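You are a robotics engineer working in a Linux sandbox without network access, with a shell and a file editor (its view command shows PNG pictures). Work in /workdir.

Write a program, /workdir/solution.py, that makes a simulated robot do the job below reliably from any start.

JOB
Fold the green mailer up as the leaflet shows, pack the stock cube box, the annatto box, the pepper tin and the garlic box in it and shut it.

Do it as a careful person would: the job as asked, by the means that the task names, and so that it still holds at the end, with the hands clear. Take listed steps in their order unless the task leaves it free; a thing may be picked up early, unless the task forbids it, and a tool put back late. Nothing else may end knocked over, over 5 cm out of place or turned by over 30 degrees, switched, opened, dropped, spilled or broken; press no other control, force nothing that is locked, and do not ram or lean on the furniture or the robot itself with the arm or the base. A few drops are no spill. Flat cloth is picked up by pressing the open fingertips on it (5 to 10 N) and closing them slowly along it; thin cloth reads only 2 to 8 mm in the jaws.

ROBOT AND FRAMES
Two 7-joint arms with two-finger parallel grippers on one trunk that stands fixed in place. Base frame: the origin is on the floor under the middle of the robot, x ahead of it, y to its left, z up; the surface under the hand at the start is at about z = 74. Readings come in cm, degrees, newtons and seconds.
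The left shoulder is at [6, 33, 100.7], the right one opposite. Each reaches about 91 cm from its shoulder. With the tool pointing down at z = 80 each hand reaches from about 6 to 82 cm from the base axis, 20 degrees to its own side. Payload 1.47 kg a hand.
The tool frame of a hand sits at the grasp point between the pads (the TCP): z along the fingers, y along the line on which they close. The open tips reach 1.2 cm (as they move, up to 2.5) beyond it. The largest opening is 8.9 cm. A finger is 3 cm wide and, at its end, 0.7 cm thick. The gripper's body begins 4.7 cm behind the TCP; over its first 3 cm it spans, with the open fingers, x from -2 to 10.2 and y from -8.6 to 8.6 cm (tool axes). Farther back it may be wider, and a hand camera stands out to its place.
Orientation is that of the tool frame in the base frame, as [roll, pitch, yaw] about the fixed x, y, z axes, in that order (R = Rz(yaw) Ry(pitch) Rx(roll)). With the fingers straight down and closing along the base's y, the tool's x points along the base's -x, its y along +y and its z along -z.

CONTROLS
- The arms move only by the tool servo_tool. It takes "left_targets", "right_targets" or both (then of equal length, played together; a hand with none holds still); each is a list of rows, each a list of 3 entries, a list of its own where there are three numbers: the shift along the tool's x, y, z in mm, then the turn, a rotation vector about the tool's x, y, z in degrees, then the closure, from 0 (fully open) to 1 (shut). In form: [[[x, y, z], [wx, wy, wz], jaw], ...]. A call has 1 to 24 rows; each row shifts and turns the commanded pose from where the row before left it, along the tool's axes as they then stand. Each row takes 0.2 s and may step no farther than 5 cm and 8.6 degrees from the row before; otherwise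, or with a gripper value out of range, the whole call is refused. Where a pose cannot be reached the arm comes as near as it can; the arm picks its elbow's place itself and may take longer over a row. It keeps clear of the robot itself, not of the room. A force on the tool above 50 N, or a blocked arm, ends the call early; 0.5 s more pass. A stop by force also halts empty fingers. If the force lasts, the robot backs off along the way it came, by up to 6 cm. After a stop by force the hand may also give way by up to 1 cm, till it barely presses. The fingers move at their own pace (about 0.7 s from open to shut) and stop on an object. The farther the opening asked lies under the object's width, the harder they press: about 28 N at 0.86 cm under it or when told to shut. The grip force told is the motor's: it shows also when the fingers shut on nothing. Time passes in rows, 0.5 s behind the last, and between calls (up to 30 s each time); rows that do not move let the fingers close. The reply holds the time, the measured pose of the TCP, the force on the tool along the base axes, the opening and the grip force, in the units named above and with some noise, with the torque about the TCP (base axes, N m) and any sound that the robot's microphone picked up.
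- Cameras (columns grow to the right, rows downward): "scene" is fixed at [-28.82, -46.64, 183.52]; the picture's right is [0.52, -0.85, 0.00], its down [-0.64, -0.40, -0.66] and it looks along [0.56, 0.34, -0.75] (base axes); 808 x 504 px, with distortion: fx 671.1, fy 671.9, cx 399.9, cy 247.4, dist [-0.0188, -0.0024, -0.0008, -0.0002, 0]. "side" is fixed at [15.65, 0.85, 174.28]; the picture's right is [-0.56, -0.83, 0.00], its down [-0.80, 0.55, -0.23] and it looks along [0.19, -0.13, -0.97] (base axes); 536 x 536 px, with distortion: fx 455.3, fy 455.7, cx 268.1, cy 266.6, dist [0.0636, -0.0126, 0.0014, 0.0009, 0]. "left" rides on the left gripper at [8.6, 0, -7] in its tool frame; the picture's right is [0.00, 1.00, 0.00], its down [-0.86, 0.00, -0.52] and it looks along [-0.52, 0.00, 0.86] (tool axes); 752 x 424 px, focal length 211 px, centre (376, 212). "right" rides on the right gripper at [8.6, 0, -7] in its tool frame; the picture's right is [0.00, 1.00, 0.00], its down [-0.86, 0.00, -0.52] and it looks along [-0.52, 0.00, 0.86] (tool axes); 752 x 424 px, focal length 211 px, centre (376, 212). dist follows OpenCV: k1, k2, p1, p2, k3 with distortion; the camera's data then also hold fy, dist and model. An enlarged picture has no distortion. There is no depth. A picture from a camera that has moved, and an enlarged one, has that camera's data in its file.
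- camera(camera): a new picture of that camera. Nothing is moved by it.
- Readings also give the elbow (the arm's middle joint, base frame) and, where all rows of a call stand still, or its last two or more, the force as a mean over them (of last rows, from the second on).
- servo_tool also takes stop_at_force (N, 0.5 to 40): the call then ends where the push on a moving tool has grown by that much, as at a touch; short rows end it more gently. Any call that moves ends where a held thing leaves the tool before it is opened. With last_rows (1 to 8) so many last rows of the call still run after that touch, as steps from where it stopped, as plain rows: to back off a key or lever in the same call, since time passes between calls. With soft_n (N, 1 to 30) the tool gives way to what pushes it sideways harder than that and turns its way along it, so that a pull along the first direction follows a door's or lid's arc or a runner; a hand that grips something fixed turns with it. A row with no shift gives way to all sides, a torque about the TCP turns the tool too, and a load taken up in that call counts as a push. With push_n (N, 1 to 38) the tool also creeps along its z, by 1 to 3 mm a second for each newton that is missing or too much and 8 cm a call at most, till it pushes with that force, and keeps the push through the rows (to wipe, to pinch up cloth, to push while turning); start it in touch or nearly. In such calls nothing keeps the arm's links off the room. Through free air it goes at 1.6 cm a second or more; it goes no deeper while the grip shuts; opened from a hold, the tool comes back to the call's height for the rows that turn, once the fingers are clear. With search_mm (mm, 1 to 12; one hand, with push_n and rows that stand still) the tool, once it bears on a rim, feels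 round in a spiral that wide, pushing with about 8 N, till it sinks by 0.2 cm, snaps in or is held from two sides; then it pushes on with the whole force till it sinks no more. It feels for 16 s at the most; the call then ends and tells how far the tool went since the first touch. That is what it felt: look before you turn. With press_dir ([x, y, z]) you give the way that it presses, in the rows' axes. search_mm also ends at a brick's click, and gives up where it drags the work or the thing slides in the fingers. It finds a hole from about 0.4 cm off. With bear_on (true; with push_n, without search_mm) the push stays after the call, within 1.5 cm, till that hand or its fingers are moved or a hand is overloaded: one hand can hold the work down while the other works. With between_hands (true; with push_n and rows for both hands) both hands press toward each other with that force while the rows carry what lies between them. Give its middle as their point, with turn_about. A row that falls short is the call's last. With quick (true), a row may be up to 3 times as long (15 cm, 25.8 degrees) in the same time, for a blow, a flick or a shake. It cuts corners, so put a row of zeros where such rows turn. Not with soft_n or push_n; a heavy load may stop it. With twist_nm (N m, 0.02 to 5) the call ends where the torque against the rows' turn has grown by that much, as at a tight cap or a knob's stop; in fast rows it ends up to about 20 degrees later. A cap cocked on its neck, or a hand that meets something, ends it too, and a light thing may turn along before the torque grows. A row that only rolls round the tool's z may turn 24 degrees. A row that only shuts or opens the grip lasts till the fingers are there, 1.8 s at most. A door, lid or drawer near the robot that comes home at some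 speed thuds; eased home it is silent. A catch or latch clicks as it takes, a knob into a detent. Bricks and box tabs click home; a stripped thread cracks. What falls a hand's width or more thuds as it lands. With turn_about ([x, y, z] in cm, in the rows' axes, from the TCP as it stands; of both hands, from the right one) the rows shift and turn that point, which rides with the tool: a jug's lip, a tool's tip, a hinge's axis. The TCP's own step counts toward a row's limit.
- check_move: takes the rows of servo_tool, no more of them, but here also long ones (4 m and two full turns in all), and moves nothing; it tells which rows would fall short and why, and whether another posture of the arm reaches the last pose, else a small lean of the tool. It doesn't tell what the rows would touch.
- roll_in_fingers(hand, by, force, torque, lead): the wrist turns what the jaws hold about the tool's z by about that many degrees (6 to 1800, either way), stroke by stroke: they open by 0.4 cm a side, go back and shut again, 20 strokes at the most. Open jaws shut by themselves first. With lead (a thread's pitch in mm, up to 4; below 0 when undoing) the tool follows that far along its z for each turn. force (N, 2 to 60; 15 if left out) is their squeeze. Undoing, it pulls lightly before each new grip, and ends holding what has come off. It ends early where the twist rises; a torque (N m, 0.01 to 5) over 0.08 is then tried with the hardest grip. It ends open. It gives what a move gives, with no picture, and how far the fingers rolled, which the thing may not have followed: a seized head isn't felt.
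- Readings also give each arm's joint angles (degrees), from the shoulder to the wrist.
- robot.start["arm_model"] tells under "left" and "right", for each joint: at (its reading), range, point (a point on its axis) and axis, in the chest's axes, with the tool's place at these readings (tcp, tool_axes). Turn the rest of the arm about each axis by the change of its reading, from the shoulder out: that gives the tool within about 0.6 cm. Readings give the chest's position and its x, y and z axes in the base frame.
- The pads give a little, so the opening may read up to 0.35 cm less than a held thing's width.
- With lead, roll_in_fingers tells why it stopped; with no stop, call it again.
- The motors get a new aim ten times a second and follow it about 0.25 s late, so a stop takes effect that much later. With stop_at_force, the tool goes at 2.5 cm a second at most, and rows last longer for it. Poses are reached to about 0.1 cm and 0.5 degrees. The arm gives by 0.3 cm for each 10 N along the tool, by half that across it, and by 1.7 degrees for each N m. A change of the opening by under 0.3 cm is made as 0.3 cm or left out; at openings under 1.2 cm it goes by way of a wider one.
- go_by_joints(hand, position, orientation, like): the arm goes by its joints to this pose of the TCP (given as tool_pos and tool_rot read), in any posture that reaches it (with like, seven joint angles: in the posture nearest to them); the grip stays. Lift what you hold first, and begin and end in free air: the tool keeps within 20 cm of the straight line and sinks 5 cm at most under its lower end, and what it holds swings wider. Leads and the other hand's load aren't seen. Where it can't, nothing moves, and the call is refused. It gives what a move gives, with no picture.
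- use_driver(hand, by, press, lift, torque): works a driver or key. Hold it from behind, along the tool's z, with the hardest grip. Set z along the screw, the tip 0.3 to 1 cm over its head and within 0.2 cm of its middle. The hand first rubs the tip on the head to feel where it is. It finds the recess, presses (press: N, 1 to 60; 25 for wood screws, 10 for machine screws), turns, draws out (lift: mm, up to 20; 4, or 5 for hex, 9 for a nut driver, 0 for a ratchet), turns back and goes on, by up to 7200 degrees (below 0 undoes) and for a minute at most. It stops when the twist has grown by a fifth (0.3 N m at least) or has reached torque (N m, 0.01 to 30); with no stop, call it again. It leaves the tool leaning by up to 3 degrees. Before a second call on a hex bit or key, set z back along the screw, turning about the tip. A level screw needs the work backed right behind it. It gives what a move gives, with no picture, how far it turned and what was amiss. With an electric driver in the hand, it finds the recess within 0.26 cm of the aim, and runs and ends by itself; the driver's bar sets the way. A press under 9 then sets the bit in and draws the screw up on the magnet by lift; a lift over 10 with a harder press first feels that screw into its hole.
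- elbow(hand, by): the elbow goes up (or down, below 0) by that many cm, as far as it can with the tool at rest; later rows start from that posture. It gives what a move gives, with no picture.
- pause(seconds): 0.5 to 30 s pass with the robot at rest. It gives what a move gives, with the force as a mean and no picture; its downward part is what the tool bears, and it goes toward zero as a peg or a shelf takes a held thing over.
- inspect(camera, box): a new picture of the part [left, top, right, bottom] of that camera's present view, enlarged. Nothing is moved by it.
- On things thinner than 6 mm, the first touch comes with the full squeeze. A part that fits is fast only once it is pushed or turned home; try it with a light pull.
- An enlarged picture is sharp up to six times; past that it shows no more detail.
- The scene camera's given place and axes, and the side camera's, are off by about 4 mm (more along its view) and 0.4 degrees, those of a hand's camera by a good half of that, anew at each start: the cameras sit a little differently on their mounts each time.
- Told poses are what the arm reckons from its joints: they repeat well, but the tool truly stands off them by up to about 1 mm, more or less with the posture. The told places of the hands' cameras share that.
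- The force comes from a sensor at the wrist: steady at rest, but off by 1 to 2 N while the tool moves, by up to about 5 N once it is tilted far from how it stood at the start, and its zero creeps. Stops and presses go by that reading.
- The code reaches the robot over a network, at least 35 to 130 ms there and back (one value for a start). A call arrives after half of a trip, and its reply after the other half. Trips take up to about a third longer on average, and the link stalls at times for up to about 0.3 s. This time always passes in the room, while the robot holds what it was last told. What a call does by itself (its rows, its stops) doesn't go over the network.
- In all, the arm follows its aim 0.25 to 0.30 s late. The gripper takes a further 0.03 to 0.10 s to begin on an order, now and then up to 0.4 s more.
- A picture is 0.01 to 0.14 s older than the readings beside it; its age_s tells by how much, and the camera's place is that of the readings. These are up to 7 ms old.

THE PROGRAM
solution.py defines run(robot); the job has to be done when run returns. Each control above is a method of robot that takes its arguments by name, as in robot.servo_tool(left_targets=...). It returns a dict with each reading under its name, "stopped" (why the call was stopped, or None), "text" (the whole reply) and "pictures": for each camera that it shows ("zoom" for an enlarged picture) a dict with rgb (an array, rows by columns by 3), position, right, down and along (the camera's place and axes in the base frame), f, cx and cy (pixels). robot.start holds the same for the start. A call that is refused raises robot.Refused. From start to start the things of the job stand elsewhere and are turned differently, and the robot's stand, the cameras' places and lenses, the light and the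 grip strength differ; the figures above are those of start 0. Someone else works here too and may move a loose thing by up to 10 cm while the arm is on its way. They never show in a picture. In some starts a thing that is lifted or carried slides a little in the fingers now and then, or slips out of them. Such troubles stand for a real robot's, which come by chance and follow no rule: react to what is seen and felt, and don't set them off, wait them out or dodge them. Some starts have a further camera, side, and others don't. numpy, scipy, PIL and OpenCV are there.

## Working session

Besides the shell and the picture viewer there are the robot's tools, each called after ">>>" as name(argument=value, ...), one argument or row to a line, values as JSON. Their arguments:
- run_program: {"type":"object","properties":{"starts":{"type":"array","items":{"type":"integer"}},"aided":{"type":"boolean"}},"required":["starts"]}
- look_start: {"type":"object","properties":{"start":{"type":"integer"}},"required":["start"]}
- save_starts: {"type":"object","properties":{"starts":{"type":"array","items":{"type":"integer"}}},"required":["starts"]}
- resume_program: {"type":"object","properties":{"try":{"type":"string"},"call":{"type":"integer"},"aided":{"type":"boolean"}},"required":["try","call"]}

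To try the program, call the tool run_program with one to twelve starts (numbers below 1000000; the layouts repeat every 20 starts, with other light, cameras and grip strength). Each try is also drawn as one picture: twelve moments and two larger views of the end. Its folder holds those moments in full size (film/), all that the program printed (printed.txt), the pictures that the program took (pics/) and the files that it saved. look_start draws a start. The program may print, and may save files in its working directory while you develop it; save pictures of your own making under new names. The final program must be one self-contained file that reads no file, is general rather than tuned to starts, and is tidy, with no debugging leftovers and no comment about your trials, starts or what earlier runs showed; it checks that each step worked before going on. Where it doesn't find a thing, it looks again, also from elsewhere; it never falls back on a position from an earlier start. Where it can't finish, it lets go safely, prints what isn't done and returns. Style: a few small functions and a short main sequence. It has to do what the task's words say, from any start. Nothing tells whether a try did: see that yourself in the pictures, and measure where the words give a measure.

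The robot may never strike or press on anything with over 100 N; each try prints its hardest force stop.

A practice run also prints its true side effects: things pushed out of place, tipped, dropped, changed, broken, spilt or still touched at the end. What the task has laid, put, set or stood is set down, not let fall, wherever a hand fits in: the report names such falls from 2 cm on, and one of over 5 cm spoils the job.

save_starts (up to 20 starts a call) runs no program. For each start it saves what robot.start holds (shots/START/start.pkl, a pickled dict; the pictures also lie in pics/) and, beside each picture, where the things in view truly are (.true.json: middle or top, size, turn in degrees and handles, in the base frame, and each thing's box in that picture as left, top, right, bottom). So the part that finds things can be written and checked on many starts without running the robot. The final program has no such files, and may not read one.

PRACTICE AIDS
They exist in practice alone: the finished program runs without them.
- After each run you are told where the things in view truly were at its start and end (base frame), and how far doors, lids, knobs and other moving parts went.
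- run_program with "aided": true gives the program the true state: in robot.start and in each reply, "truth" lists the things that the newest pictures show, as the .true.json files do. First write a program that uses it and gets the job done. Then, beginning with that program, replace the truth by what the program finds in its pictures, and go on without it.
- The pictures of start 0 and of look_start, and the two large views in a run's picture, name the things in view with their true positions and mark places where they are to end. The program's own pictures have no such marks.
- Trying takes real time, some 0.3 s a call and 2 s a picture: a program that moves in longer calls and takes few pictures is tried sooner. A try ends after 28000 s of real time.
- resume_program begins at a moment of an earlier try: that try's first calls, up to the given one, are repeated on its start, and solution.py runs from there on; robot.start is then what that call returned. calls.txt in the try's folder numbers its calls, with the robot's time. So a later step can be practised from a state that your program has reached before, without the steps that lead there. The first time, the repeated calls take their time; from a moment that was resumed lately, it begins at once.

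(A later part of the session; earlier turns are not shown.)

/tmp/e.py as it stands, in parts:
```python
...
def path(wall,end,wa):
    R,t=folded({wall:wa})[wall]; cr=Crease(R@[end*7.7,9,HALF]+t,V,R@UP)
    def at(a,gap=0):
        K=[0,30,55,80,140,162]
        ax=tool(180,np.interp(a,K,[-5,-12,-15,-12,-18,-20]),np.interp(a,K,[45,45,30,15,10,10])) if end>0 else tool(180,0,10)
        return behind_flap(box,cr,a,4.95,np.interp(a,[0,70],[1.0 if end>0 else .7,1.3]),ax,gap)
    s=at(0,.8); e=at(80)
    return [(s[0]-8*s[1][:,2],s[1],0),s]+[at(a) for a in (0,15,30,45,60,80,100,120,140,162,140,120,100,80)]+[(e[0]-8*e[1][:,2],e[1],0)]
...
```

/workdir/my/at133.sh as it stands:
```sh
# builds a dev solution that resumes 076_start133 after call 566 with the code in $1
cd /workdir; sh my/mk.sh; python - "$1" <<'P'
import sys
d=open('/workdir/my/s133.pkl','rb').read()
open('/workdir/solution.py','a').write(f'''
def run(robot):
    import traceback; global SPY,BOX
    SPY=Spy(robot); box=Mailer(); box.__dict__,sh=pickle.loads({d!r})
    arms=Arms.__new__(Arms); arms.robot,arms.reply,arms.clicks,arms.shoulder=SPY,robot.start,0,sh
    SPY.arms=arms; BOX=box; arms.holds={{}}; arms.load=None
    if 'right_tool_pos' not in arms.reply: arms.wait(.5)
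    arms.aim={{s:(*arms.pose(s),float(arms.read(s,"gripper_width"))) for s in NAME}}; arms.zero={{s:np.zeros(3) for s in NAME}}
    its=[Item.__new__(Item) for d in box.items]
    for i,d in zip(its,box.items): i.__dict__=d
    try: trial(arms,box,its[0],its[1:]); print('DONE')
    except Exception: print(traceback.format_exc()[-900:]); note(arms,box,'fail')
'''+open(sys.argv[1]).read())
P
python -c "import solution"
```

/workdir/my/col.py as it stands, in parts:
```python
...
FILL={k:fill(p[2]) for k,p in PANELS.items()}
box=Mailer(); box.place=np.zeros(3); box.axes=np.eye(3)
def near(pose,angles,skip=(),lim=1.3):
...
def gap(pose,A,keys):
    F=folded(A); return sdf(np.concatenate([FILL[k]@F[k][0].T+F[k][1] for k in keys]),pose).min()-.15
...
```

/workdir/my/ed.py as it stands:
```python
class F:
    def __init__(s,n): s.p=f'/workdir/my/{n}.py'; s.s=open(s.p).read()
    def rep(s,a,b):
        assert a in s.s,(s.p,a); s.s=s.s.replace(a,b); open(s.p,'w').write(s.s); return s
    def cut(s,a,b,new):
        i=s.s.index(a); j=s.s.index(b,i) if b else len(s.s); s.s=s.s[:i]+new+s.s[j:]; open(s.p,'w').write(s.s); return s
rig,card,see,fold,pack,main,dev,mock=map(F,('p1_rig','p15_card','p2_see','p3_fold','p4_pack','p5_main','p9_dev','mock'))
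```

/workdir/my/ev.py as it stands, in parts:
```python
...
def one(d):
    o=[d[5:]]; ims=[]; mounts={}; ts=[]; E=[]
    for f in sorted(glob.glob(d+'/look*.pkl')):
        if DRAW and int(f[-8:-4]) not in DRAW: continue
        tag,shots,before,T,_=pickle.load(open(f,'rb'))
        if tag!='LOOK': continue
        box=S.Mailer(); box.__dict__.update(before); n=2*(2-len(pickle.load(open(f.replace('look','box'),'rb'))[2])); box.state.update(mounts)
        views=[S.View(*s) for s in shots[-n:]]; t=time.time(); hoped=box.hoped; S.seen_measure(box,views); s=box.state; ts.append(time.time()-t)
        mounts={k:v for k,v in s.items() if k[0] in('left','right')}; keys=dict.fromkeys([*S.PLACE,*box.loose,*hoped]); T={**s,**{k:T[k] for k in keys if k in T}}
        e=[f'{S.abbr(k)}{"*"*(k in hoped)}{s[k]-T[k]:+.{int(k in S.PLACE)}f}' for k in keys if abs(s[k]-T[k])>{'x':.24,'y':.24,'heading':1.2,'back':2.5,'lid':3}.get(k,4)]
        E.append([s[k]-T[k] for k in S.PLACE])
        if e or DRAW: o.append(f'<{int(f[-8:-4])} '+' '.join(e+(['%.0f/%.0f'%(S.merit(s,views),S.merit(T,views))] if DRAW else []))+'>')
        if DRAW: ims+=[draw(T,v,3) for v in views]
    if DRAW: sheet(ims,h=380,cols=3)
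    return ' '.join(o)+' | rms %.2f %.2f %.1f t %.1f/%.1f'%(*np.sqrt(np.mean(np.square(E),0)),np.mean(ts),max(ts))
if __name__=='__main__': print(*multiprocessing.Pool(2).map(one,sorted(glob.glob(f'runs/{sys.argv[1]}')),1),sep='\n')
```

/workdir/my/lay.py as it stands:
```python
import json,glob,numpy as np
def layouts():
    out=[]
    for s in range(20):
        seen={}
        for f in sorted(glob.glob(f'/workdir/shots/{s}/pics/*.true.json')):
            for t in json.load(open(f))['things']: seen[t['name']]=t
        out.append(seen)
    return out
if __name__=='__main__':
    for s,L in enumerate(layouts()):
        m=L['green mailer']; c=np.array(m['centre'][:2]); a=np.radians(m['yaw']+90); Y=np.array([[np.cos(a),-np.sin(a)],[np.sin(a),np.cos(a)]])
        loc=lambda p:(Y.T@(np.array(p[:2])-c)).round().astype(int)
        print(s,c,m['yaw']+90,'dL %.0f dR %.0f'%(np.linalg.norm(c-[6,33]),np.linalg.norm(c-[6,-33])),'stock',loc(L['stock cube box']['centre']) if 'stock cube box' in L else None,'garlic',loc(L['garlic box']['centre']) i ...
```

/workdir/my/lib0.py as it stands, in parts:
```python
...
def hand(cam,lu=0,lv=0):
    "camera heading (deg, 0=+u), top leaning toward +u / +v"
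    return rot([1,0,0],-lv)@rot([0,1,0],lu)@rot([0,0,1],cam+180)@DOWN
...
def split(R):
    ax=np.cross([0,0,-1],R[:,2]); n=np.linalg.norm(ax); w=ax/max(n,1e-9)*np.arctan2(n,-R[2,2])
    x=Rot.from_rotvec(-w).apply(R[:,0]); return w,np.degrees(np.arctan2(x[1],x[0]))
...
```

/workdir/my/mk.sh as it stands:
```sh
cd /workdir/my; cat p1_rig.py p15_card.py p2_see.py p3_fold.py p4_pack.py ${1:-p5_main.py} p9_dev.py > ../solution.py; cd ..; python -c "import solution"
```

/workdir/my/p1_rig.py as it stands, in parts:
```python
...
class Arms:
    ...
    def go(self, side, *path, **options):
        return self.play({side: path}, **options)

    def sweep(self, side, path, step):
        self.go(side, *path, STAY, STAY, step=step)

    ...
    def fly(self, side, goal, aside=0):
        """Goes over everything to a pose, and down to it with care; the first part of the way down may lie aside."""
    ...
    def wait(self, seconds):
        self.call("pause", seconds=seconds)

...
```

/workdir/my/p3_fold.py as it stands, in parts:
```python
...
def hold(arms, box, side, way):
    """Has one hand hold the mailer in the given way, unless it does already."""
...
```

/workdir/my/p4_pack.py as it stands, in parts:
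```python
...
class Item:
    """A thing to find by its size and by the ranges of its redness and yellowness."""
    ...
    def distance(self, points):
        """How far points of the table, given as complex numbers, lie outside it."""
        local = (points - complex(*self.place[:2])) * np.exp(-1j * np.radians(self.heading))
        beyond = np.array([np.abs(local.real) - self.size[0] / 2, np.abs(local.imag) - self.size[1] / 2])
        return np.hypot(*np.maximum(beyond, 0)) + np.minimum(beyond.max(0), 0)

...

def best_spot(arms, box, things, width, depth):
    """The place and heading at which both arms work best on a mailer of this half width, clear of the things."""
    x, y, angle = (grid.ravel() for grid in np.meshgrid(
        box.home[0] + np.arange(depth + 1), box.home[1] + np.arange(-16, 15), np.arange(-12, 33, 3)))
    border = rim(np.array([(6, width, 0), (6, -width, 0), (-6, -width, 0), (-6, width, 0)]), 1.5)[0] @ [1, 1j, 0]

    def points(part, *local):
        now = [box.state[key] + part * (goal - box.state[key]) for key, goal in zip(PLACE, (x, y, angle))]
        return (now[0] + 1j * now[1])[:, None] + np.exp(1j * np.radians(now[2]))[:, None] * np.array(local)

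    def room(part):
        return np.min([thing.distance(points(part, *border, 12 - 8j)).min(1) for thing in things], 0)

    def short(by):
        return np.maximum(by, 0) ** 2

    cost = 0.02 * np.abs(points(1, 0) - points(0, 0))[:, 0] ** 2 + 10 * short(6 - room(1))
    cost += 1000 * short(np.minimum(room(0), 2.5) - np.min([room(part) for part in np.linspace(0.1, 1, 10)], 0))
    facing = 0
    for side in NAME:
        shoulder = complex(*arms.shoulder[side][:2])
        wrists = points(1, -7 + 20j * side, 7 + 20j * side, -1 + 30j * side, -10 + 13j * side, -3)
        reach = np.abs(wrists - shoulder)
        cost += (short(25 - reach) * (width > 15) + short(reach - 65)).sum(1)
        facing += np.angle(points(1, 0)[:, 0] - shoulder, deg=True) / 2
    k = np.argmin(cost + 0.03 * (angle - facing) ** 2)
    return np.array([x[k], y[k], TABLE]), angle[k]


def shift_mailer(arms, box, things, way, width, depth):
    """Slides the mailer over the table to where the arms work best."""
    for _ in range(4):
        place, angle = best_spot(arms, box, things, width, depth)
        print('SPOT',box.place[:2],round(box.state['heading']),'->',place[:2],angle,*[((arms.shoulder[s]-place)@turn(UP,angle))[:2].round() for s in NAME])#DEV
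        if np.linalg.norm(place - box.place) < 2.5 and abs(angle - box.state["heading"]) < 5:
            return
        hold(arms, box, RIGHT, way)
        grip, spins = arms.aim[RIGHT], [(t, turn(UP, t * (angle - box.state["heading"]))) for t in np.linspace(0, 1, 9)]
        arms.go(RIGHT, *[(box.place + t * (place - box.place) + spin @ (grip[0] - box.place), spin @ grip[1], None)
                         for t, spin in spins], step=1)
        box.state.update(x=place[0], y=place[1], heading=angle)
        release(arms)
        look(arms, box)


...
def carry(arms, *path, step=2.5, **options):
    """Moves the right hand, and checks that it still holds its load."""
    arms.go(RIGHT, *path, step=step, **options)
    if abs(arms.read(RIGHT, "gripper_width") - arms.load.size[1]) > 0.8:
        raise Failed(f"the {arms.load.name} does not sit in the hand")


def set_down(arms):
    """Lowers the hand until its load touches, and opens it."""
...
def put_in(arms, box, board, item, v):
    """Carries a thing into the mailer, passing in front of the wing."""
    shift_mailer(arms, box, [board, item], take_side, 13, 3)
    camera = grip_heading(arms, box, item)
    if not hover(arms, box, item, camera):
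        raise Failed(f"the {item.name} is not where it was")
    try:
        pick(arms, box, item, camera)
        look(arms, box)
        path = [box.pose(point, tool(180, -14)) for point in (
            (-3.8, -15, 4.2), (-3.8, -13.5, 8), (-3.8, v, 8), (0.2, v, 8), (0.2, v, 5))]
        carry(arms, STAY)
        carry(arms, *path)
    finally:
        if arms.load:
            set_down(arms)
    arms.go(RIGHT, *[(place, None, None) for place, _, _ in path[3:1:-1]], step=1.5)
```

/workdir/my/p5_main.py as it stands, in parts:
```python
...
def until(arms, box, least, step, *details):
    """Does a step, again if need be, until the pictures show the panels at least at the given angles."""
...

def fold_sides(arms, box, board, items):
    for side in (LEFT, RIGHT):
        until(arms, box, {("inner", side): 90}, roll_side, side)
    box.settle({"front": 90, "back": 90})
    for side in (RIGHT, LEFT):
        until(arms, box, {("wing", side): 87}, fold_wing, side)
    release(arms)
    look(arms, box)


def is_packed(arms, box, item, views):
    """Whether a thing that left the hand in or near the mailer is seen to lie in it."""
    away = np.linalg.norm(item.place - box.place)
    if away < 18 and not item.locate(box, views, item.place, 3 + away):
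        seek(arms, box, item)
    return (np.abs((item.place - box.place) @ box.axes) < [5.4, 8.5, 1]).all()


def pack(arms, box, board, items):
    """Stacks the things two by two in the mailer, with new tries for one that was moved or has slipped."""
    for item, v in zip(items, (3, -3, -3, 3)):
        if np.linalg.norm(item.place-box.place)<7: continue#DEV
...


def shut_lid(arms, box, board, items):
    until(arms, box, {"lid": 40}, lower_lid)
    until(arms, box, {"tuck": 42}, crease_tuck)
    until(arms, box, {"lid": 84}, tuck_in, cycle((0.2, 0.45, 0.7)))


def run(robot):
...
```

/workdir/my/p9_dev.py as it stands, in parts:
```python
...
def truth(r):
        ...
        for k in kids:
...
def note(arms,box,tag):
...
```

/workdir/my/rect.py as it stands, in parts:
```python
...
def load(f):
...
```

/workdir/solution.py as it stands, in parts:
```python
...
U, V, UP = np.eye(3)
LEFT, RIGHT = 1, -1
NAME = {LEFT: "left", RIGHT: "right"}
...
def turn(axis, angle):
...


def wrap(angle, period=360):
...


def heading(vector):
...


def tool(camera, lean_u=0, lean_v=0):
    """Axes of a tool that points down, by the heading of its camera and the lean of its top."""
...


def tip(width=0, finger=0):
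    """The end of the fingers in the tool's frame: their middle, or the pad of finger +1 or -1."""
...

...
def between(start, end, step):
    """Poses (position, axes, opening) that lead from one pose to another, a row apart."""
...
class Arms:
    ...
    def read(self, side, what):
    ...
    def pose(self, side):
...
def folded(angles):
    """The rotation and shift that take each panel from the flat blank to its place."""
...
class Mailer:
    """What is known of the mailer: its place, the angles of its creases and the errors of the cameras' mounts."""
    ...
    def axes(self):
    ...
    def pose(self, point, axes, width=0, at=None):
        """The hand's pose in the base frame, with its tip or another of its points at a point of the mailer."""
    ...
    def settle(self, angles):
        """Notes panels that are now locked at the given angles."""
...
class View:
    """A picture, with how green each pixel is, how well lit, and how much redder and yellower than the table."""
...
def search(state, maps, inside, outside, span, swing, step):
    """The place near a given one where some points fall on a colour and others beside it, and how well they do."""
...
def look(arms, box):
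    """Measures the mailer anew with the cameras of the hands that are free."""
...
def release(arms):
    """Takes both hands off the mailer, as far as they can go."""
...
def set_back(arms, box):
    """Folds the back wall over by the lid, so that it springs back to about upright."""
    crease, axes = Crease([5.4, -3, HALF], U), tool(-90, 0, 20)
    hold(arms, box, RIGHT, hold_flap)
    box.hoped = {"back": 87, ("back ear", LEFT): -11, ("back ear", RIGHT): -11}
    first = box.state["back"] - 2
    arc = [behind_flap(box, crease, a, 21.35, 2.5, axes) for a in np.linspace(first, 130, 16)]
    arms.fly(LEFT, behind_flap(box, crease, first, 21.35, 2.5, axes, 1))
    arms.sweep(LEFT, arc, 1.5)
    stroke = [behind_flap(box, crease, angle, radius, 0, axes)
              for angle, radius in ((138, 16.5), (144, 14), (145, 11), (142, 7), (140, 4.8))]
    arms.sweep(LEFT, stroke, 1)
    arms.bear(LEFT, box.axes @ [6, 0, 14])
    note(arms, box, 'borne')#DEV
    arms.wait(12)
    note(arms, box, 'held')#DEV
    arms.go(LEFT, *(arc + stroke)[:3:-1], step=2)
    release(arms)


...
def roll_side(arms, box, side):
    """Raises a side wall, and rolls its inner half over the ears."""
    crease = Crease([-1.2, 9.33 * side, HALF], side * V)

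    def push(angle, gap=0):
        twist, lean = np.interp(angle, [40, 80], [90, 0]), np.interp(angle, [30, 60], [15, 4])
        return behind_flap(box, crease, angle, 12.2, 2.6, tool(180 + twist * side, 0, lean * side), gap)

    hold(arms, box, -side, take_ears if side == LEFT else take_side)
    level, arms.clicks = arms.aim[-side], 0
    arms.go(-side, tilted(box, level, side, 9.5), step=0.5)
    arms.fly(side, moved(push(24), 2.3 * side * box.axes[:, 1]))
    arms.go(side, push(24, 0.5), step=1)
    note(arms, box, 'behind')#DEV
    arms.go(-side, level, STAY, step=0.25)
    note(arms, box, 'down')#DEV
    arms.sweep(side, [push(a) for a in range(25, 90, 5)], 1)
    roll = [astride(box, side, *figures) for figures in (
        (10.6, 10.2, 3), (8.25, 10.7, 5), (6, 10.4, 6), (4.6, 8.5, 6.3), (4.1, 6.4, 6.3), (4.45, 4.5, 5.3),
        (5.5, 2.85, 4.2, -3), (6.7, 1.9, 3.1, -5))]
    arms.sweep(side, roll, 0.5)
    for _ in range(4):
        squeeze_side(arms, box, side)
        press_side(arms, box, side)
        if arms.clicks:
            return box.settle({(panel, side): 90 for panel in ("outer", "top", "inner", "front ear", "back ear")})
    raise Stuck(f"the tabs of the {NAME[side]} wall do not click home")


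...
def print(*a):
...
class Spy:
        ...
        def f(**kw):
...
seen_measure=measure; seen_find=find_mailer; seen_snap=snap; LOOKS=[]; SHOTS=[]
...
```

```bash
cd /workdir; sh my/mk.sh; cat > /tmp/evw.py <<'P'
import sys,pickle,glob,re,numpy as np,multiprocessing; sys.path.insert(0,'/workdir')
import solution as S
def one(d):
    log=open(d+'/log.txt').read(); m=re.search(r'STEP (\d+) lower_lid',log)
    if not m: return
    try: tag,shots,before,T,things=pickle.load(open(f'{d}/look{int(m[1]):04d}.pkl','rb'))
    except Exception: return
    box=S.Mailer(); box.__dict__=pickle.load(open(f'{d}/box{int(m[1]):04d}.pkl','rb'))[0]
    W=[('wing',s) for s in S.NAME]; was=[box.state[w] for w in W]; old=box.place
    box.hoped={w:box.state[w] for w in W}; S.seen_measure(box,[S.View(*s) for s in shots[-4:]])
    return d[5:],np.round(was),np.round([box.state[w] for w in W]),np.round([T.get(w,0) for w in W]),'lid %.1f %.1f'%(box.state['lid'],T['lid']),'err %.2f %.2f'%tuple(np.linalg.norm(p[:2]-[T['x'],T['y']]) for p in(old,box.place))
for r in multiprocessing.Pool(2).map(one,[d for a in('067*','068*','070*','074*') for d in sorted(glob.glob('runs/'+a))],1):
    if r: print(*r)
P
OMP_NUM_THREADS=1 OPENBLAS_NUM_THREADS=1 python /tmp/evw.py; for d in runs/074_* runs/068_* runs/070_*; do echo $d $(grep -o 'sw.* Fl\[[^]]*\]' $d/log.txt | grep -o 'Fl\[[^]]*\]' | tr -d 'Fl[]' | awk '{f=sqrt($1*$1+$2*$2+$3*$3); if(f>m)m=f} END{print "L",m}') $(grep -o 'Fr\[[^]]*\]' $d/log.txt | tr -d 'Fr[]' | awk '{f=sqrt($1*$1+$2*$2+$3*$3); if(f>m)m=f} END{print "R",m}') $(grep -A1 'lower_lid' $d/log.txt | tail -1); done
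```

```text
067_start21 [96. 93.] [95. 95.] [94. 93.] lid -0.3 -1.0 err 0.15 0.15
067_start22 [97. 94.] [95. 96.] [95. 94.] lid -0.1 -1.1 err 0.22 0.24
067_start27 [98. 94.] [96. 95.] [94. 92.] lid -0.1 -1.0 err 0.15 0.08
067_start35 [95. 93.] [96. 95.] [94. 92.] lid -0.0 -1.1 err 0.16 0.15
067_start37 [94. 95.] [96. 89.] [94. 93.] lid -0.2 -0.9 err 0.21 0.14
067_start38 [94. 98.] [96. 96.] [95. 94.] lid -0.6 -1.2 err 0.25 0.23
067_start39 [96. 92.] [95. 98.] [94. 92.] lid -0.6 -1.2 err 0.16 0.17
068_start24 [95. 94.] [96. 93.] [94. 94.] lid -0.1 -1.2 err 0.14 0.19
068_start29 [97. 95.] [98. 90.] [94. 93.] lid -0.3 -1.1 err 0.17 0.18
068_start30 [97. 95.] [99. 98.] [95. 94.] lid -0.1 -1.3 err 0.33 0.29
068_start31 [97. 95.] [96. 97.] [95. 93.] lid -0.6 -1.3 err 0.26 0.25
068_start32 [90. 94.] [90. 88.] [94. 93.] lid -0.2 -1.1 err 0.30 0.21
068_start34 [98. 96.] [94. 95.] [95. 94.] lid -0.2 -1.1 err 0.15 0.19
068_start35 [95. 94.] [96. 94.] [94. 92.] lid -0.2 -1.2 err 0.12 0.12
068_start36 [98. 92.] [95. 92.] [94. 93.] lid -0.2 -1.2 err 0.17 0.20
070_start100 [95. 95.] [96. 96.] [94. 93.] lid 0.2 -0.9 err 0.21 0.17
070_start107 [94. 95.] [91. 98.] [94. 93.] lid 0.3 -1.2 err 0.10 0.11
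070_start110 [100.  95.] [100.  99.] [95. 96.] lid 0.2 -1.3 err 0.41 0.38
070_start113 [95. 99.] [94. 94.] [93. 93.] lid -0.1 -1.2 err 0.14 0.14
074_start100 [92. 96.] [ 94. 100.] [94. 93.] lid 0.1 -1.1 err 0.27 0.21
074_start107 [94. 94.] [93. 87.] [94. 92.] lid 0.3 -1.1 err 0.22 0.20
074_start111 [96. 94.] [98. 93.] [94. 95.] lid 0.1 -1.3 err 0.25 0.21
074_start112 [97. 92.] [96. 93.] [94. 92.] lid -0.5 -1.0 err 0.19 0.16
074_start114 [96. 94.] [96. 95.] [94. 93.] lid -0.4 -1.2 err 0.22 0.20
074_start115 [95. 94.] [97. 95.] [95. 93.] lid -0.4 -1.1 err 0.12 0.14
074_start116 [93. 93.] [94. 93.] [94. 92.] lid -0.5 -0.9 err 0.17 0.17
074_start118 [95. 93.] [97. 93.] [94. 91.] lid -0.2 -1.3 err 0.20 0.20
runs/074_start100 L 22.0907 R 23.1084 sw lid=82 Lw=94 Rw=93 back=91 M [-0.7 0. 0.1] 1
runs/074_start107 L 26.0768 R 23.1733 sw lid=82 Lw=94 Rw=92 back=92
runs/074_start111 L 22.1133 R 21.1187 sw lid=81 Rw=95 Lw=94 Ri=96 back=91 M [-0.3 0.1 0.1] -1
runs/074_start112 L 23.1084 R 24.0416 sw lid=81 Lw=94 Rw=92 back=91 M [-0.6 -0.1 0.1] -1
runs/074_start114 L 24.0208 R 23.1084 sw lid=82 Lw=94 Rw=93 back=91 M [-0.4 -0. 0.1] -0
runs/074_start115 L 23.0217 R 24.1039 MOVED 610 stock cube box [39.2, 25.7, 75.1] [38.4, 25.5, 75.1]
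runs/074_start116 L 25.04 R 23.1733 sw lid=82 Rw=92 Lw=94 back=91 M [-0.4 0.1 0.1] -1
runs/074_start118 L 23.0217 R 22.2036 MOVED 569 stock cube box [44.3, 25.2, 75.1] [43.4, 25.0, 75.1]
runs/068_start24 L 23 R 23.0868 sw lid=82 Lw=94 Rw=94 back=91
runs/068_start29 L 22.0907 R 22.1133 sw lid=81 Lw=94 Rw=93 back=91
runs/068_start30 L 22.1133 R 23.2164 sw lid=81 Lw=95 Rw=94 back=91 Fr[3 1 2]
runs/068_start31 L 23.0217 R 21.1187 sw lid=81 Rw=93 Lw=95 back=91
runs/068_start32 L 23 R 24.1039 sw lid=82 Rw=93 Lw=94 Ri=95 back=91
runs/068_start34 L 33.2415 R 21.1187 sw lid=82 Rw=94 Lw=95 back=91
runs/068_start35 L 22.0907 R 23.2164 sw lid=82 Lw=94 Rw=92 back=92
runs/068_start36 L 25 R 22.2261 sw lid=82 Rw=93 Lw=94 Ri=96 back=92
runs/070_start100 L 23 R 23.1948 sw lid=82 Lw=94 Rw=93 back=91
runs/070_start107 L 28.0179 R 22.2261 sw lid=81 Lw=94 Rw=93 back=91 M [-0.6 -0. 0.1] -0
runs/070_start110 L 23 R 22.1133 sw lid=82 Rw=96 Lw=95 back=91
runs/070_start113 L 24 R 22.0907 sw lid=82 Rw=93 Lw=93 Ri=96 back=91
```

```bash
cd /workdir && sed -n '1,60p' runs/074_start114/log.txt | cut -c1-150; python - <<'P'
import glob,os,json,numpy as np
d='runs/076_start134'
for p in sorted(glob.glob(d+'/pics/*.json'),key=lambda p:int(os.path.basename(p).split('_')[0])):
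    n=os.path.basename(p)[:-5]
    if 130<int(n.split('_')[0])<240:
        j=json.load(open(p)); print(n,np.round(j['position']),end=' | ')
P
sed -n '150,200p' runs/076_start134/calls.txt | paste - - - -
```

```text
mounts 0.24 0.10 0.28 0.07 -0.06 -0.19 0.15 0.02 -0.21 -0.03 0.07 0.14
FIND 29 [31.2 28.2] 3 front=0 back=0 lid=0
ITEMS 33 [31.2 28.2] 3 front=0 back=0 lid=0
STEP 33 crease_walls
  sw Fl[ 2 -1 17]
LOOK 43 [31.2 28.2] 3 front=0 back=-0 lid=1
  down -0.41 Fl[-2  0 25] Fr[ 0 -1  3]
  peel -0 r16.71 ex0.3 Fl[-2  1 24] Fr[-8  0  4]
  peel 1 r16.48 ex-2.4 Fl[-1  1 24] Fr[-5  0  0] M [ 0.  -0.1  0.3] -0 1
  peel 6 r16.44 ex-1.6 back=5 front=2 Fl[-1  1 24] Fr[-6 -1  0] M [ 0.  -0.1  0.7] -0 5
  peel 14 r16.40 ex-1.1 back=11 front=5 Fl[-1  1 24] Fr[-6 -1  0] M [ 0.1 -0.1  1.3] -0 12
  peel 22 r16.45 ex-1.2 back=15 front=7 lid=3 Fl[-1  1 24] Fr[-6 -1  1] M [ 0.3 -0.1  2.2] -0 18
  peel 31 r16.39 ex-1.3 back=25 Fl[ 0  1 24] Fr[-6  1  2] M [ 0.6 -0.2  2.8] -0 27
  peel 39 r16.34 ex-1.4 back=35 Fl[ 0  1 24] Fr[-6  1  3] M [ 1.1 -0.1  3.4] -0 36
  sw back=84 front=4 Fl[ 0  0 24] M [ 5.1 -0.1  5.7] 1 86
  sw back=44 front=44 lid=1 Fl[ 0  1 24] Fr[ 3 -1  0] M [ 1.6 -0.1  4. ] 1 45
  sw front=89
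  sw Rfe=-5 front=140 Lfe=-5 Fr[1 1 3] M [ 0.  -0.   0.2] -0 1
  held Rfe=-8 Lfe=-8 Fr[0 1 2]
LOOK 92 [31.2 28.3] 3 front=85 back=41 lid=-0
STEP 92 set_back
  sw Rfe=-1 front=83 back=42 Fr[ 0  2 12]
LOOK 103 [31.1 28.3] 3 front=85 back=42 lid=-0
  sw lid=7 back=124 Fr[-2 -1 23]
  sw back=137 lid=2 Rbe=-5 Fl[1 0 4] Fr[-2 -1 23]
  borne back=143 Rbe=-15 Fl[ 4 -2 10] Fr[-2 -1 23]
  held back=145 Rbe=-21 Fl[ 4 -1  8] Fr[-2 -1 23]
  STOP 120 stopped in row 5 (right hand): the held thing left the tool; the commanded 
LOOK 134 [31.1 28.3] 3 front=85 back=86 lid=2 Lbe=-9 Rbe=-7
STEP 134 shift_mailer 22 11
SPOT [31.1 28.3] 3 -> [41.2 28.2] 15 [-33.  14.] [-50. -50.]
LOOK 143 [31.2 28.3] 4 front=87 back=84 lid=-1
LOOK 157 [41.1 28.1] 15 front=85 back=81 lid=1
SPOT [41.1 28.1] 15 -> [41.2 28.2] 15 [-33.  14.] [-50. -50.]
LOOK 165 [41.1 28.1] 15 front=85 back=80 lid=1
STEP 165 fold_ear -1 front
  sw Lfe=-1 Lbe=-9 back=80 Fl[ 2  0 19]
LOOK 175 [41.2 28.1] 14 front=85 back=80 lid=2
  sw Rfe=153 front=78 Rbe=-9 Fl[-1  1 23]
LOOK 189 [41.2 28.1] 14 front=78 back=80 lid=2 Rfe=95 !Rfe+4.1
STEP 189 fold_ear -1 back
  sw Rfe=90 front=90 Rbe=151 back=74 Fl[-1  1 23] Fr[-4 -2  1]
LOOK 203 [41.2 28.2] 15 front=84 back=68 lid=1 Rbe=91
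STEP 203 nudge back
  STOP 205 stopped in row 3 (left hand): the held thing left the tool; the commanded p
LOOK 216 [41.2 28.2] 15 front=85 back=68 lid=0
  sw Rbe=90 front=84 back=68 Fr[ 1  1 11]
LOOK 227 [41.1 28.2] 15 front=85 back=68 lid=-0
  sw lid=7 back=92 Fr[-2 -1 22]
  sw lid=2 back=86 Fr[-2 -1 22]
LOOK 240 [41.2 28.2] 15 front=85 back=88 lid=-1
STEP 240 fold_ear 1 front
  STOP 241 stopped in row 5 (right hand): the held thing left the tool; the commanded 
LOOK 253 [41.2 28.1] 15 front=85 back=87 lid=1
LOOK 262 [41.3 28.2] 15 front=85 back=88 lid=-1
  sw Lfe=153 M [-0.3 -0.1  0.2] -0 
LOOK 276 [41.3 28.2] 15 front=84 back=88 lid=-1 Lfe=92
STEP 276 fold_ear 1 back
  sw Lfe=90 Lbe=154
LOOK 290 [41.3 28.2] 15 front=85 back=87 lid=-1 Lbe=93
156_right [ 36.  -1. 110.] | 158_right [ 22.  -2. 110.] | 163_left [ 38.  58. 110.] | 165_left [ 25.  58. 110.] | 173_left [ 38.  58. 110.] | 175_left [ 25.  58. 110.] | 183_right [ 50.  -0. 110.] | 185_right [ 36.  -3. 110.] | 187_left [ 44.  59. 110.] | 189_left [ 30.  56. 110.] | 192_left [ 44.  59. 110.] | 194_left [ 30.  56. 110.] | 196_right [ 50.  -0. 110.] | 198_right [ 36.  -3. 110.] | 212_left [ 44.  59. 110.] | 215_left [ 30.  56. 110.] | 217_right [ 50.  -0. 110.] | 219_right [ 36.  -3. 110.] | 227_right [ 50.  -0. 110.] | 229_right [ 36.  -3. 110.] | 150 322.9 s servo_tool	151 322.9 s camera	152 324.6 s servo_tool	153 324.6 s camera
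154 326.6 s servo_tool	155 326.6 s camera	156 328.2 s servo_tool	157 328.3 s camera
158 331.2 s servo_tool	159 331.2 s camera	160 333.2 s servo_tool	161 333.2 s camera
162 334.9 s servo_tool	163 334.9 s camera	164 336.5 s servo_tool	165 336.6 s camera
166 343.3 s go_by_joints	167 345.7 s servo_tool	168 349.3 s servo_tool	169 350.3 s servo_tool
170 352.3 s servo_tool	171 354.1 s servo_tool	172 355.6 s servo_tool	173 357.2 s servo_tool
174 358.8 s servo_tool	175 360.6 s servo_tool	176 365.9 s go_by_joints	177 367.1 s servo_tool
178 367.1 s camera	179 368.9 s servo_tool	180 368.9 s camera	181 370.6 s servo_tool
182 370.6 s camera	183 372.3 s servo_tool	184 372.4 s camera	185 379.7 s go_by_joints
186 381.9 s servo_tool	187 385.5 s servo_tool	188 386.5 s servo_tool	189 388.5 s servo_tool
190 390.1 s servo_tool	191 390.1 s camera	192 391.8 s servo_tool	193 391.9 s camera
194 397.3 s go_by_joints	195 399.9 s servo_tool	196 403.5 s servo_tool	197 404.5 s servo_tool
198 405.4 s servo_tool	199 409.7 s servo_tool	200 418.2 s pause	
```

```bash
cd /workdir/my && cp p4_pack.py p4_pack_075.py && cp p5_main.py p5_main_075.py && python - <<'P'
from ed import *
pack.rep('''        return np.min([thing.distance(points(part, *border, 12 - 8j)).min(1) for thing in things], 0)
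''','''        return np.min([thing.distance(points(part, *spots)).min(1) - inset for thing in things
                       for spots, inset in (([*border, 12 - 8j], 0), ([0, (6 - width) * 1j], 6))], 0)
''')
pack.rep('''    """Carries a thing into the mailer, passing in front of the wing."""''','''    """Carries a thing into the mailer, in front of the wing and high enough for one that hangs low in the hand."""''')
pack.rep('''(-3.8, -15, 4.2), (-3.8, -13.5, 8), (-3.8, v, 8), (0.2, v, 8), (0.2, v, 5))]''','''(-4.3, -15, 4.2), (-4.3, -13.5, 9.5), (-4.3, v, 9.5), (0.2, v, 9), (0.2, v, 5))]''')
main.rep('''def fold_sides(arms, box, board, items):
    for side in (LEFT, RIGHT):
        until(arms, box, {("inner", side): 90}, roll_side, side)
    box.settle({"front": 90, "back": 90})
    for side in (RIGHT, LEFT):
        until(arms, box, {("wing", side): 87}, fold_wing, side)
    release(arms)
    look(arms, box)
''','''def fold_wings(arms, box):
    for side in (RIGHT, LEFT):
        until(arms, box, {("wing", side): 85}, fold_wing, side)
    release(arms)
    look(arms, box)


def fold_sides(arms, box, board, items):
    for side in (LEFT, RIGHT):
        until(arms, box, {("inner", side): 90}, roll_side, side)
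    box.settle({"front": 90, "back": 90})
    fold_wings(arms, box)
''')
main.rep('''def shut_lid(arms, box, board, items):
''','''def shut_lid(arms, box, board, items):
    """Checks that the wings still stand in after the packing, and closes the lid with its tuck inside."""
    box.hoped = {("wing", side): box.state["wing", side] for side in NAME}
    look(arms, box)
    fold_wings(arms, box)
''')
P
cd /workdir && sh my/mk.sh && cat > /tmp/c1.py <<'P'
exec(open('/workdir/my/col.py').read().replace("box=Mailer(); box.place=np.zeros(3); box.axes=np.eye(3)","TABLE=0; box=Mailer()"))
A={'front':90,'back':90,'lid':-1}
for s in NAME: A.update({(p,s):90 for p in("outer","top","inner","front ear","back ear")}); A['wing',s]=94
F=folded(A)
for name,mk in(('old',lambda v:((-3.8,-15,4.2),(-3.8,-13.5,8),(-3.8,v,8),(.2,v,8),(.2,v,5),(.2,v,.6))),('new',lambda v:((-4.3,-15,4.2),(-4.3,-13.5,9.5),(-4.3,v,9.5),(.2,v,9),(.2,v,5),(.2,v,.6)))):
  for v in(3,-3):
   for w in(3.5,4.7):
    path=[box.pose(p,tool(180,-14),w) for p in mk(v)]; o=[]
    for a,b in zip(path,path[1:]):
        Ps=between(a,b,.4); keys=[('wing',1),('wing',-1),'lid','tuck']
        Q=np.concatenate([FILL[k]@F[k][0].T+F[k][1] for k in keys])
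        it=min(np.linalg.norm(np.maximum(np.abs(Q-(P[0]+P[1]@tip(w)+.5*UP))-[3.3,1.7,.85],0),axis=1).min() for P in Ps)
        o.append('%.1f/%.1f'%(min(gap(P,A,keys) for P in Ps),it))
    print(name,v,w,*o)
P
python /tmp/c1.py
cat > /tmp/b1.py <<'P'
import sys,pickle,time; sys.path.insert(0,'/workdir'); sys.path.insert(0,'/workdir/my')
import solution as S, numpy as np
from lay import layouts
class A: shoulder={1:np.array([6,33,100.7]),-1:np.array([6,-33,100.7])}
G=dict(S.__dict__); src=open('/workdir/my/p4_pack_075.py').read(); exec(src[src.index('def best_spot'):src.index('def shift_mailer')],G)
Ls=layouts()
for n in range(20):
    L=Ls[n]; m=L['green mailer']; P=np.array([L[k]['centre'] for k in S.ITEMS])
    board=S.Item('b',(30,12,1)); board.place,board.heading=P.mean(0),S.heading(P[1]-P[0])
    box=S.Mailer(); box.state.update(x=m['centre'][0],y=m['centre'][1],heading=S.wrap(m['yaw']+90)); box.home=box.place
    same=True
    for w,d in((22,11),(13,3)):
        p,a=S.best_spot(A,box,[board],w,d); q,b=G['best_spot'](A,box,[board],w,d); same&=np.allclose(p,q) and a==b; box.state.update(x=p[0],y=p[1],heading=a)
    o=[]
    for u,v in((-4.3,-11.3),(-1,-12),(-4.3,-14)):
        it=S.Item('i',(6.6,3.4,1.7)); it.place=box.place+box.axes@[u,v,0]; it.heading=box.state['heading']
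        for f in(G['best_spot'],S.best_spot):
            p,a=f(A,box,[board,it],13,3); o.append('(%.0f %.0f r%.0f)'%(*((it.place-p)@S.turn(S.UP,a))[:2],np.linalg.norm((p+S.turn(S.UP,a)@[-5.6,3,0]-A.shoulder[-1])[:2])))
        o.append('|')
    print(n,same,(box.place-box.home)[:2].round(),*o)
P
python /tmp/b1.py
```

```text
old 3 3.5 3.9/4.2 3.3/1.7 0.2/1.9 -0.2/1.9 -0.3/1.9
old 3 4.7 3.8/4.2 3.3/1.7 0.1/1.9 -0.3/1.9 -0.3/1.9
old -3 3.5 3.9/4.2 3.3/1.7 0.2/1.9 -0.2/1.9 -0.3/1.9
old -3 4.7 3.8/4.2 3.3/1.7 0.1/1.9 -0.3/1.9 -0.3/1.9
new 3 3.5 4.4/4.3 3.4/1.7 0.4/1.9 -0.2/1.9 -0.3/1.9
new 3 4.7 4.3/4.3 3.4/1.7 0.1/1.9 -0.3/1.9 -0.3/1.9
new -3 3.5 4.4/4.3 3.4/1.7 0.4/1.9 -0.2/1.9 -0.3/1.9
new -3 4.7 4.3/4.3 3.4/1.7 0.1/1.9 -0.3/1.9 -0.3/1.9
0 True [3. 7.] (0 -7 r49) (-3 -19 r59) | (0 -7 r50) (0 -19 r59) | (-6 -21 r59) (-6 -21 r59) |
1 True [3. 1.] (3 -22 r66) (-9 -20 r63) | (0 -8 r52) (-4 -21 r62) | (-6 -21 r61) (-6 -21 r61) |
2 True [ 3. -2.] (3 -22 r68) (-9 -20 r65) | (0 -8 r54) (-5 -21 r63) | (-7 -20 r62) (-7 -20 r62) |
3 True [ 3. -2.] (3 -22 r73) (-4 -20 r69) | (0 -8 r59) (-1 -21 r69) | (-5 -20 r66) (-5 -20 r66) |
4 True [3. 7.] (0 -5 r44) (-2 -19 r56) | (-0 -6 r46) (1 -19 r56) | (-6 -21 r56) (-6 -21 r56) |
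5 True [3. 8.] (-0 -9 r56) (-4 -18 r66) | (0 -8 r57) (-0 -19 r66) | (-5 -20 r66) (-5 -20 r66) |
6 True [ 3. -2.] (2 -22 r64) (-9 -20 r62) | (0 -7 r50) (-3 -21 r61) | (-6 -21 r60) (-6 -21 r60) |
7 True [  0. -14.] (-16 -32 r69) (-9 -20 r56) | (-13 -30 r65) (-5 -21 r56) | (-6 -21 r54) (-6 -21 r54) |
8 True [3. 2.] (2 -22 r62) (-9 -20 r60) | (0 -7 r48) (-3 -21 r59) | (-6 -21 r57) (-6 -21 r57) |
9 True [0. 3.] (0 -6 r62) (-4 -21 r75) | (0 -5 r60) (-1 -20 r74) | (-5 -20 r71) (-5 -20 r71) |
10 True [1. 6.] (0 -3 r57) (-4 -20 r72) | (-0 -4 r59) (-2 -20 r72) | (-3 -20 r70) (-3 -20 r70) |
11 True [ 0. -1.] (0 2 r52) (-5 -20 r72) | (-0 -7 r61) (-2 -20 r71) | (-5 -20 r69) (-5 -20 r69) |
12 True [2. 8.] (-0 -1 r42) (-4 -18 r57) | (0 -7 r48) (-0 -18 r57) | (-4 -20 r57) (-4 -20 r57) |
13 True [3. 3.] (2 -22 r72) (-5 -21 r69) | (0 -8 r59) (-2 -20 r68) | (-4 -20 r66) (-4 -20 r66) |
14 True [ 3. -1.] (0 -6 r58) (-4 -20 r71) | (0 -8 r60) (-2 -20 r70) | (-4 -21 r69) (-4 -21 r69) |
15 True [ 1. 12.] (0 -5 r59) (-1 -14 r68) | (0 -5 r59) (-1 -14 r66) | (-3 -16 r67) (-3 -16 r67) |
16 True [3. 3.] (5 -21 r73) (-5 -20 r69) | (0 -8 r58) (-3 -20 r69) | (-5 -20 r67) (-5 -20 r67) |
17 True [3. 9.] (0 -3 r40) (-2 -17 r52) | (-0 -5 r43) (1 -17 r52) | (-2 -19 r52) (-2 -19 r52) |
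18 True [ 1. -4.] (0 -3 r57) (-3 -21 r73) | (-0 -4 r59) (-1 -20 r72) | (-3 -20 r70) (-3 -20 r70) |
19 True [ 0. -7.] (-0 -7 r63) (-3 -21 r73) | (0 -8 r61) (-1 -20 r72) | (-4 -20 r70) (-4 -20 r70) |
```

```bash
cd /workdir && cat > /tmp/t2.py <<'P'
def trial(arms,box,board,items):
    item=items[2]; arms.holds[RIGHT],arms.load=pick,item; arms.aim[RIGHT]=(*arms.aim[RIGHT][:2],0)
    def tell(tag):
        note(arms,box,tag); t=truth(arms.reply).get('pepper tin'); p,R=arms.pose(RIGHT)
        print('    tip',(p+R@tip()-box.place)@box.axes,'w',arms.read(RIGHT,'gripper_width'),t and ((np.array(t['centre'])-box.place)@box.axes,t['yaw'],t.get('tilt')))
    path=[box.pose(point,tool(180,-14)) for point in((-4.3,-15,4.2),(-4.3,-13.5,9.5),(-4.3,-3,9.5),(0.2,-3,9),(0.2,-3,5))]
    try:
        carry(arms,*path); tell('in')
        carry(arms,*path[::-1],box.pose((-4.3,-12.5,3.6),tool(180,-14,-12))); tell('out')
    except Failed as why: print(why)
    set_down(arms); tell('down'); release(arms)
    print(is_packed(arms,box,item,look(arms,box)),(item.place-box.place)@box.axes)
    pack(arms,box,board,items); tell('packed')
    hold(arms,box,LEFT,take_side)
    a,b=(box.pose(p,tool(90,-18,-18)) for p in((1.3,-5.5,11.5),(1.9,-10.2,11.5)))
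    arms.fly(RIGHT,a); arms.sweep(RIGHT,[b],.6); arms.wait(4); arms.go(RIGHT,a,step=1); release(arms); look(arms,box); tell('bent')
    shut_lid(arms,box,board,items)
P
sh my/at133.sh /tmp/t2.py
```

```text
(no output)
```

>>> resume_program(
  try="076_start133",
  call=567,
  aided=true,
)

```text
start 133: the program ran to its end; ended at 1592 s after 246 calls; force stops 4, the hardest at 56 N; side effects: none; picture: runs/078_start133/film.png
truly, at the start (base frame, cm): green mailer middle [40.0, 17.2, 74.1], turned -57.0 degrees; stock cube box middle [37.3, -14.8, 75.8], turned -102.0 degrees; green mailer inside top [40.3, 17.4, 74.3], turned -57.0 degrees; annatto box middle [44.3, -15.9, 75.8], turned -109.0 degrees; pepper tin middle [50.8, -18.5, 75.8], turned -103.0 degrees; garlic box middle [57.8, -19.6, 75.8], turned -107.0 degrees; seasoning board middle [48.2, -17.4, 75.6], turned -105.0 degrees; green mailer right outer wall middle [46.7, 7.0, 74.1], turned to -0.0 degrees (shut 90.0, open 0.0); green mailer right back ear middle [53.0, 12.2, 74.1], turned to 0.0 degrees (shut 90.0, open 0.0); green mailer right wall top middle [48.5, 4.3, 74.1], turned to 0.0 degrees (shut 90.0, open 0.0); green mailer back wall middle [47.0, 21.8, 74.1], turned to -0.0 degrees (shut 90.0, open 0.0); green mailer right front ear middle [39.4, 3.3, 74.1], turned to -0.0 degrees (shut 90.0, open 0.0); green mailer front wall middle [33.1, 12.7, 74.1], turned to 0.0 degrees (shut 90.0, open 0.0); green mailer right inner wall middle [50.2, 1.6, 74.1], turned to 0.0 degrees (shut 90.0, open 0.0); green mailer right lid wing middle [59.5, 17.6, 74.1], turned to 0.0 degrees (shut 90.0, open 0.0); green mailer lid middle [53.8, 26.2, 74.1], turned to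 -0.0 degrees (shut 90.0, open 0.0)
truly, at the end (base frame, cm): green mailer middle [38.5, 25.1, 74.2], turned -66.0 degrees; stock cube box middle [37.1, 27.4, 75.1], turned 25.0 degrees; green mailer inside top [38.9, 25.2, 74.3], turned -66.0 degrees; annatto box middle [40.0, 22.1, 75.2], turned 25.0 degrees; pepper tin middle [37.5, 21.0, 76.8], turned 24.0 degrees; garlic box middle [35.5, 26.7, 76.8], turned 25.0 degrees; green mailer left lid wing middle [37.1, 33.3, 84.7], turned to 93.8 degrees (shut 90.0, open 0.0); green mailer tuck flap middle [40.7, 26.0, 92.6], turned to 1.3 degrees (shut 90.0, open 0.0); green mailer right lid wing middle [44.3, 17.7, 84.7], turned to 65.8 degrees (shut 90.0, open 0.0); green mailer left wall top middle [34.8, 33.3, 80.0], turned to 81.9 degrees (shut 90.0, open 0.0); green mailer lid middle [42.3, 26.7, 85.1], turned to 11.6 degrees (shut 90.0, open 0.0); green mailer right wall top middle [42.2, 16.8, 79.9], turned to 95.0 degrees (shut 90.0, open 0.0); green mailer left outer wall middle [34.7, 33.6, 77.1], turned to 89.6 degrees (shut 90.0, open 0.0); green mailer left inner wall middle [35.0, 32.9, 77.2], turned to 97.4 degrees (shut 90.0, open 0.0); green mailer right outer wall middle [42.3, 16.5, 77.1], turned to 89.5 degrees (shut 90.0, open 0.0); green mailer right inner wall middle [42.0, 17.2, 77.0], turned to 84.2 degrees (shut 90.0, open 0.0)
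truly, parts that move: green mailer right outer wall turns from 90 (shut) to 0 (open) degrees: -0 at the start, -0 to 90 on the way, 89.5 at the end; green mailer right back ear turns from 90 (shut) to 0 (open) degrees: 0 at the start, 0 to 0 on the way, 0 at the end; green mailer right wall top turns from 90 (shut) to 0 (open) degrees: 0 at the start, 0 to 96.6 on the way, 95 at the end; green mailer back wall turns from 90 (shut) to 0 (open) degrees: -0 at the start, -0 to 91.4 on the way, 91 at the end; green mailer right front ear turns from 90 (shut) to 0 (open) degrees: -0 at the start, -0 to 89.5 on the way, 89.5 at the end; green mailer front wall turns from 90 (shut) to 0 (open) degrees: 0 at the start, 0 to 89.8 on the way, 89.8 at the end; green mailer right inner wall turns from 90 (shut) to 0 (open) degrees: 0 at the start, 0 to 97.1 on the way, 84.2 at the end; green mailer right lid wing turns from 90 (shut) to 0 (open) degrees: 0 at the start, 0 to 92.7 on the way, 65.8 at the end
```

```bash
cd /workdir && cut -c1-170 runs/078_start133/log.txt
```

```text
  in Rt=83 Ri=96 Rw=93 Ro=90 front=90 back=90 Rfe=90 Lt=83 Lw=94 M [-0.3  0.3  0.1] -1 
    tip [ 0.1 -3.   5. ] w 3.59 (array([ 0.4, -3. ,  4. ]), 21.0, 11)
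  out Li=96 M [-0.3  0.3  0.1] -1 
    tip [ -4.3 -12.5   3.6] w 3.59 (array([ -4. , -12.3,   2.6]), 23.0, 16)
set 1.8
  down M [-0.2  0.4  0.1] -2 
    tip [ -4.3 -12.5   1.8] w 4.81 (array([ -3.9, -12.5,   0.8]), 22.0, 0)
LOOK 16 [41.7 22.6] 20 lid=-0
False [ -3.4 -13.3   0. ]
STEP 16 put_in pepper tin -3
SPOT [41.7 22.6] 20 -> [39.9 29.2] 18 [-31.  14.] [-51. -49.]
LOOK 25 [41.9 22.4] 20 lid=-1
  MOVED 26 stock cube box [41.5, 25.5, 75.1] [39.6, 32.3, 75.1]
  MOVED 26 annatto box [43.3, 19.7, 75.1] [41.1, 26.5, 75.1]
LOOK 38 [39.6 29.4] 17 lid=-0
SPOT [39.6 29.4] 17 -> [39.9 29.2] 18 [-31.  14.] [-51. -49.]
   grip 3.59 0.5
LOOK 57 [39.8 29.3] 18 lid=-0 !x+0.3
set 2.6
LOOK 72 [39.6 29.4] 17 lid=-0
STEP 72 put_in garlic box 3
SPOT [39.6 29.4] 17 -> [39.9 25.2] 24 [-28.  21.] [-55. -39.]
LOOK 81 [39.7 29.2] 19 lid=-0 !x+0.3
  MOVED 82 stock cube box [39.4, 32.2, 75.2] [39.5, 28.2, 75.2]
  MOVED 82 annatto box [41.0, 26.4, 75.2] [41.5, 22.6, 75.2]
  MOVED 82 pepper tin [41.4, 26.6, 76.8] [42.0, 22.8, 76.8]
LOOK 94 [39.8 25.3] 22 lid=0
SPOT [39.8 25.3] 22 -> [39.9 25.2] 24 [-28.  21.] [-55. -39.]
   grip 3.43 1.4
LOOK 114 [39.9 25.1] 23 lid=-0 !x+0.3
set 2.9
LOOK 129 [39.7 25.4] 22 lid=0
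  packed Lo=90
    tip [-10.7 -21.4  26.5] w 8.83 (array([ 1. , -3.3,  2.8]), 23.0, 0)
LOOK 138 [39.7 25.4] 22 lid=0
  sw Rw=41 Fl[-3  1  5]
LOOK 161 [39.8 25.3] 23 lid=-0
  bent Rw=66
    tip [-11.1 -20.8  26.5] w 8.88 (array([ 1. , -3.2,  2.8]), 24.0, 0)
LOOK 169 [39.8 25.4] 23 lid=-0 Lw=95 Rw=98 !Rw+32.1
LOOK 177 [39.8 25.3] 23 lid=-0
STEP 177 lower_lid
  MOVED 182 pepper tin [42.0, 22.7, 76.8] [40.5, 22.1, 78.1]
  MOVED 182 garlic box [38.7, 27.8, 76.8] [37.5, 27.3, 77.9]
  STOP 183 stopped in row 5 (right hand): the force on the tool passed its limit at 55
Trying again: stopped in row 5 (right hand): the force on the tool passed its limit at 55 N (the readings are from after the stop); the commanded pose is now the measured
  MOVED 185 pepper tin [40.4, 22.1, 78.0] [37.9, 21.0, 77.3]
LOOK 195 [39.3 25.3] 23 lid=13
STEP 195 lower_lid
  MOVED 200 pepper tin [38.4, 21.2, 76.8] [37.6, 20.9, 77.4]
  MOVED 200 garlic box [37.5, 27.4, 76.8] [36.4, 27.0, 77.7]
  STOP 200 stopped in row 23 (right hand): the force on the tool passed its limit at 5
Trying again: stopped in row 23 (right hand): the force on the tool passed its limit at 56 N (the readings are from after the stop); the commanded pose is now the measure
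LOOK 212 [39.1 25. ] 23 lid=13
STEP 212 lower_lid
  MOVED 217 pepper tin [38.0, 21.1, 76.8] [37.2, 20.8, 77.4]
  MOVED 217 garlic box [36.7, 27.1, 76.8] [35.7, 26.7, 77.6]
  STOP 217 stopped in row 23 (right hand): the force on the tool passed its limit at 5
Trying again: stopped in row 23 (right hand): the force on the tool passed its limit at 55 N (the readings are from after the stop); the commanded pose is now the measure
LOOK 229 [38.8 25. ] 23 lid=14
STEP 229 lower_lid
  MOVED 234 pepper tin [37.9, 21.1, 76.8] [37.0, 20.8, 77.4]
  MOVED 234 garlic box [36.0, 26.8, 76.8] [35.0, 26.5, 77.5]
  STOP 234 stopped in row 23 (right hand): the force on the tool passed its limit at 5
Trying again: stopped in row 23 (right hand): the force on the tool passed its limit at 53 N (the readings are from after the stop); the commanded pose is now the measure
LOOK 246 [38.5 25.1] 24 lid=14
Traceback (most recent call last):
  File "solution.py", line 1402, in run
    try: trial(arms,box,its[0],its[1:]); print('DONE')
         ~~~~~^^^^^^^^^^^^^^^^^^^^^^^^^
  File "solution.py", line 1420, in trial
    shut_lid(arms,box,board,items)
    ~~~~~~~~^^^^^^^^^^^^^^^^^^^^^^
  File "solution.py", line 1269, in shut_lid
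    until(arms, box, {"lid": 40}, lower_lid)
    ~~~~~^^^^^^^^^^^^^^^^^^^^^^^^^^^^^^^^^^^
  File "solution.py", line 1214, in until
    raise Stuck(f"the step '{title(step)}' did not work")
<run_path>.Stuck: the step 'lower lid' did not work

  fail lid=12 Rt=95 Ri=84
```

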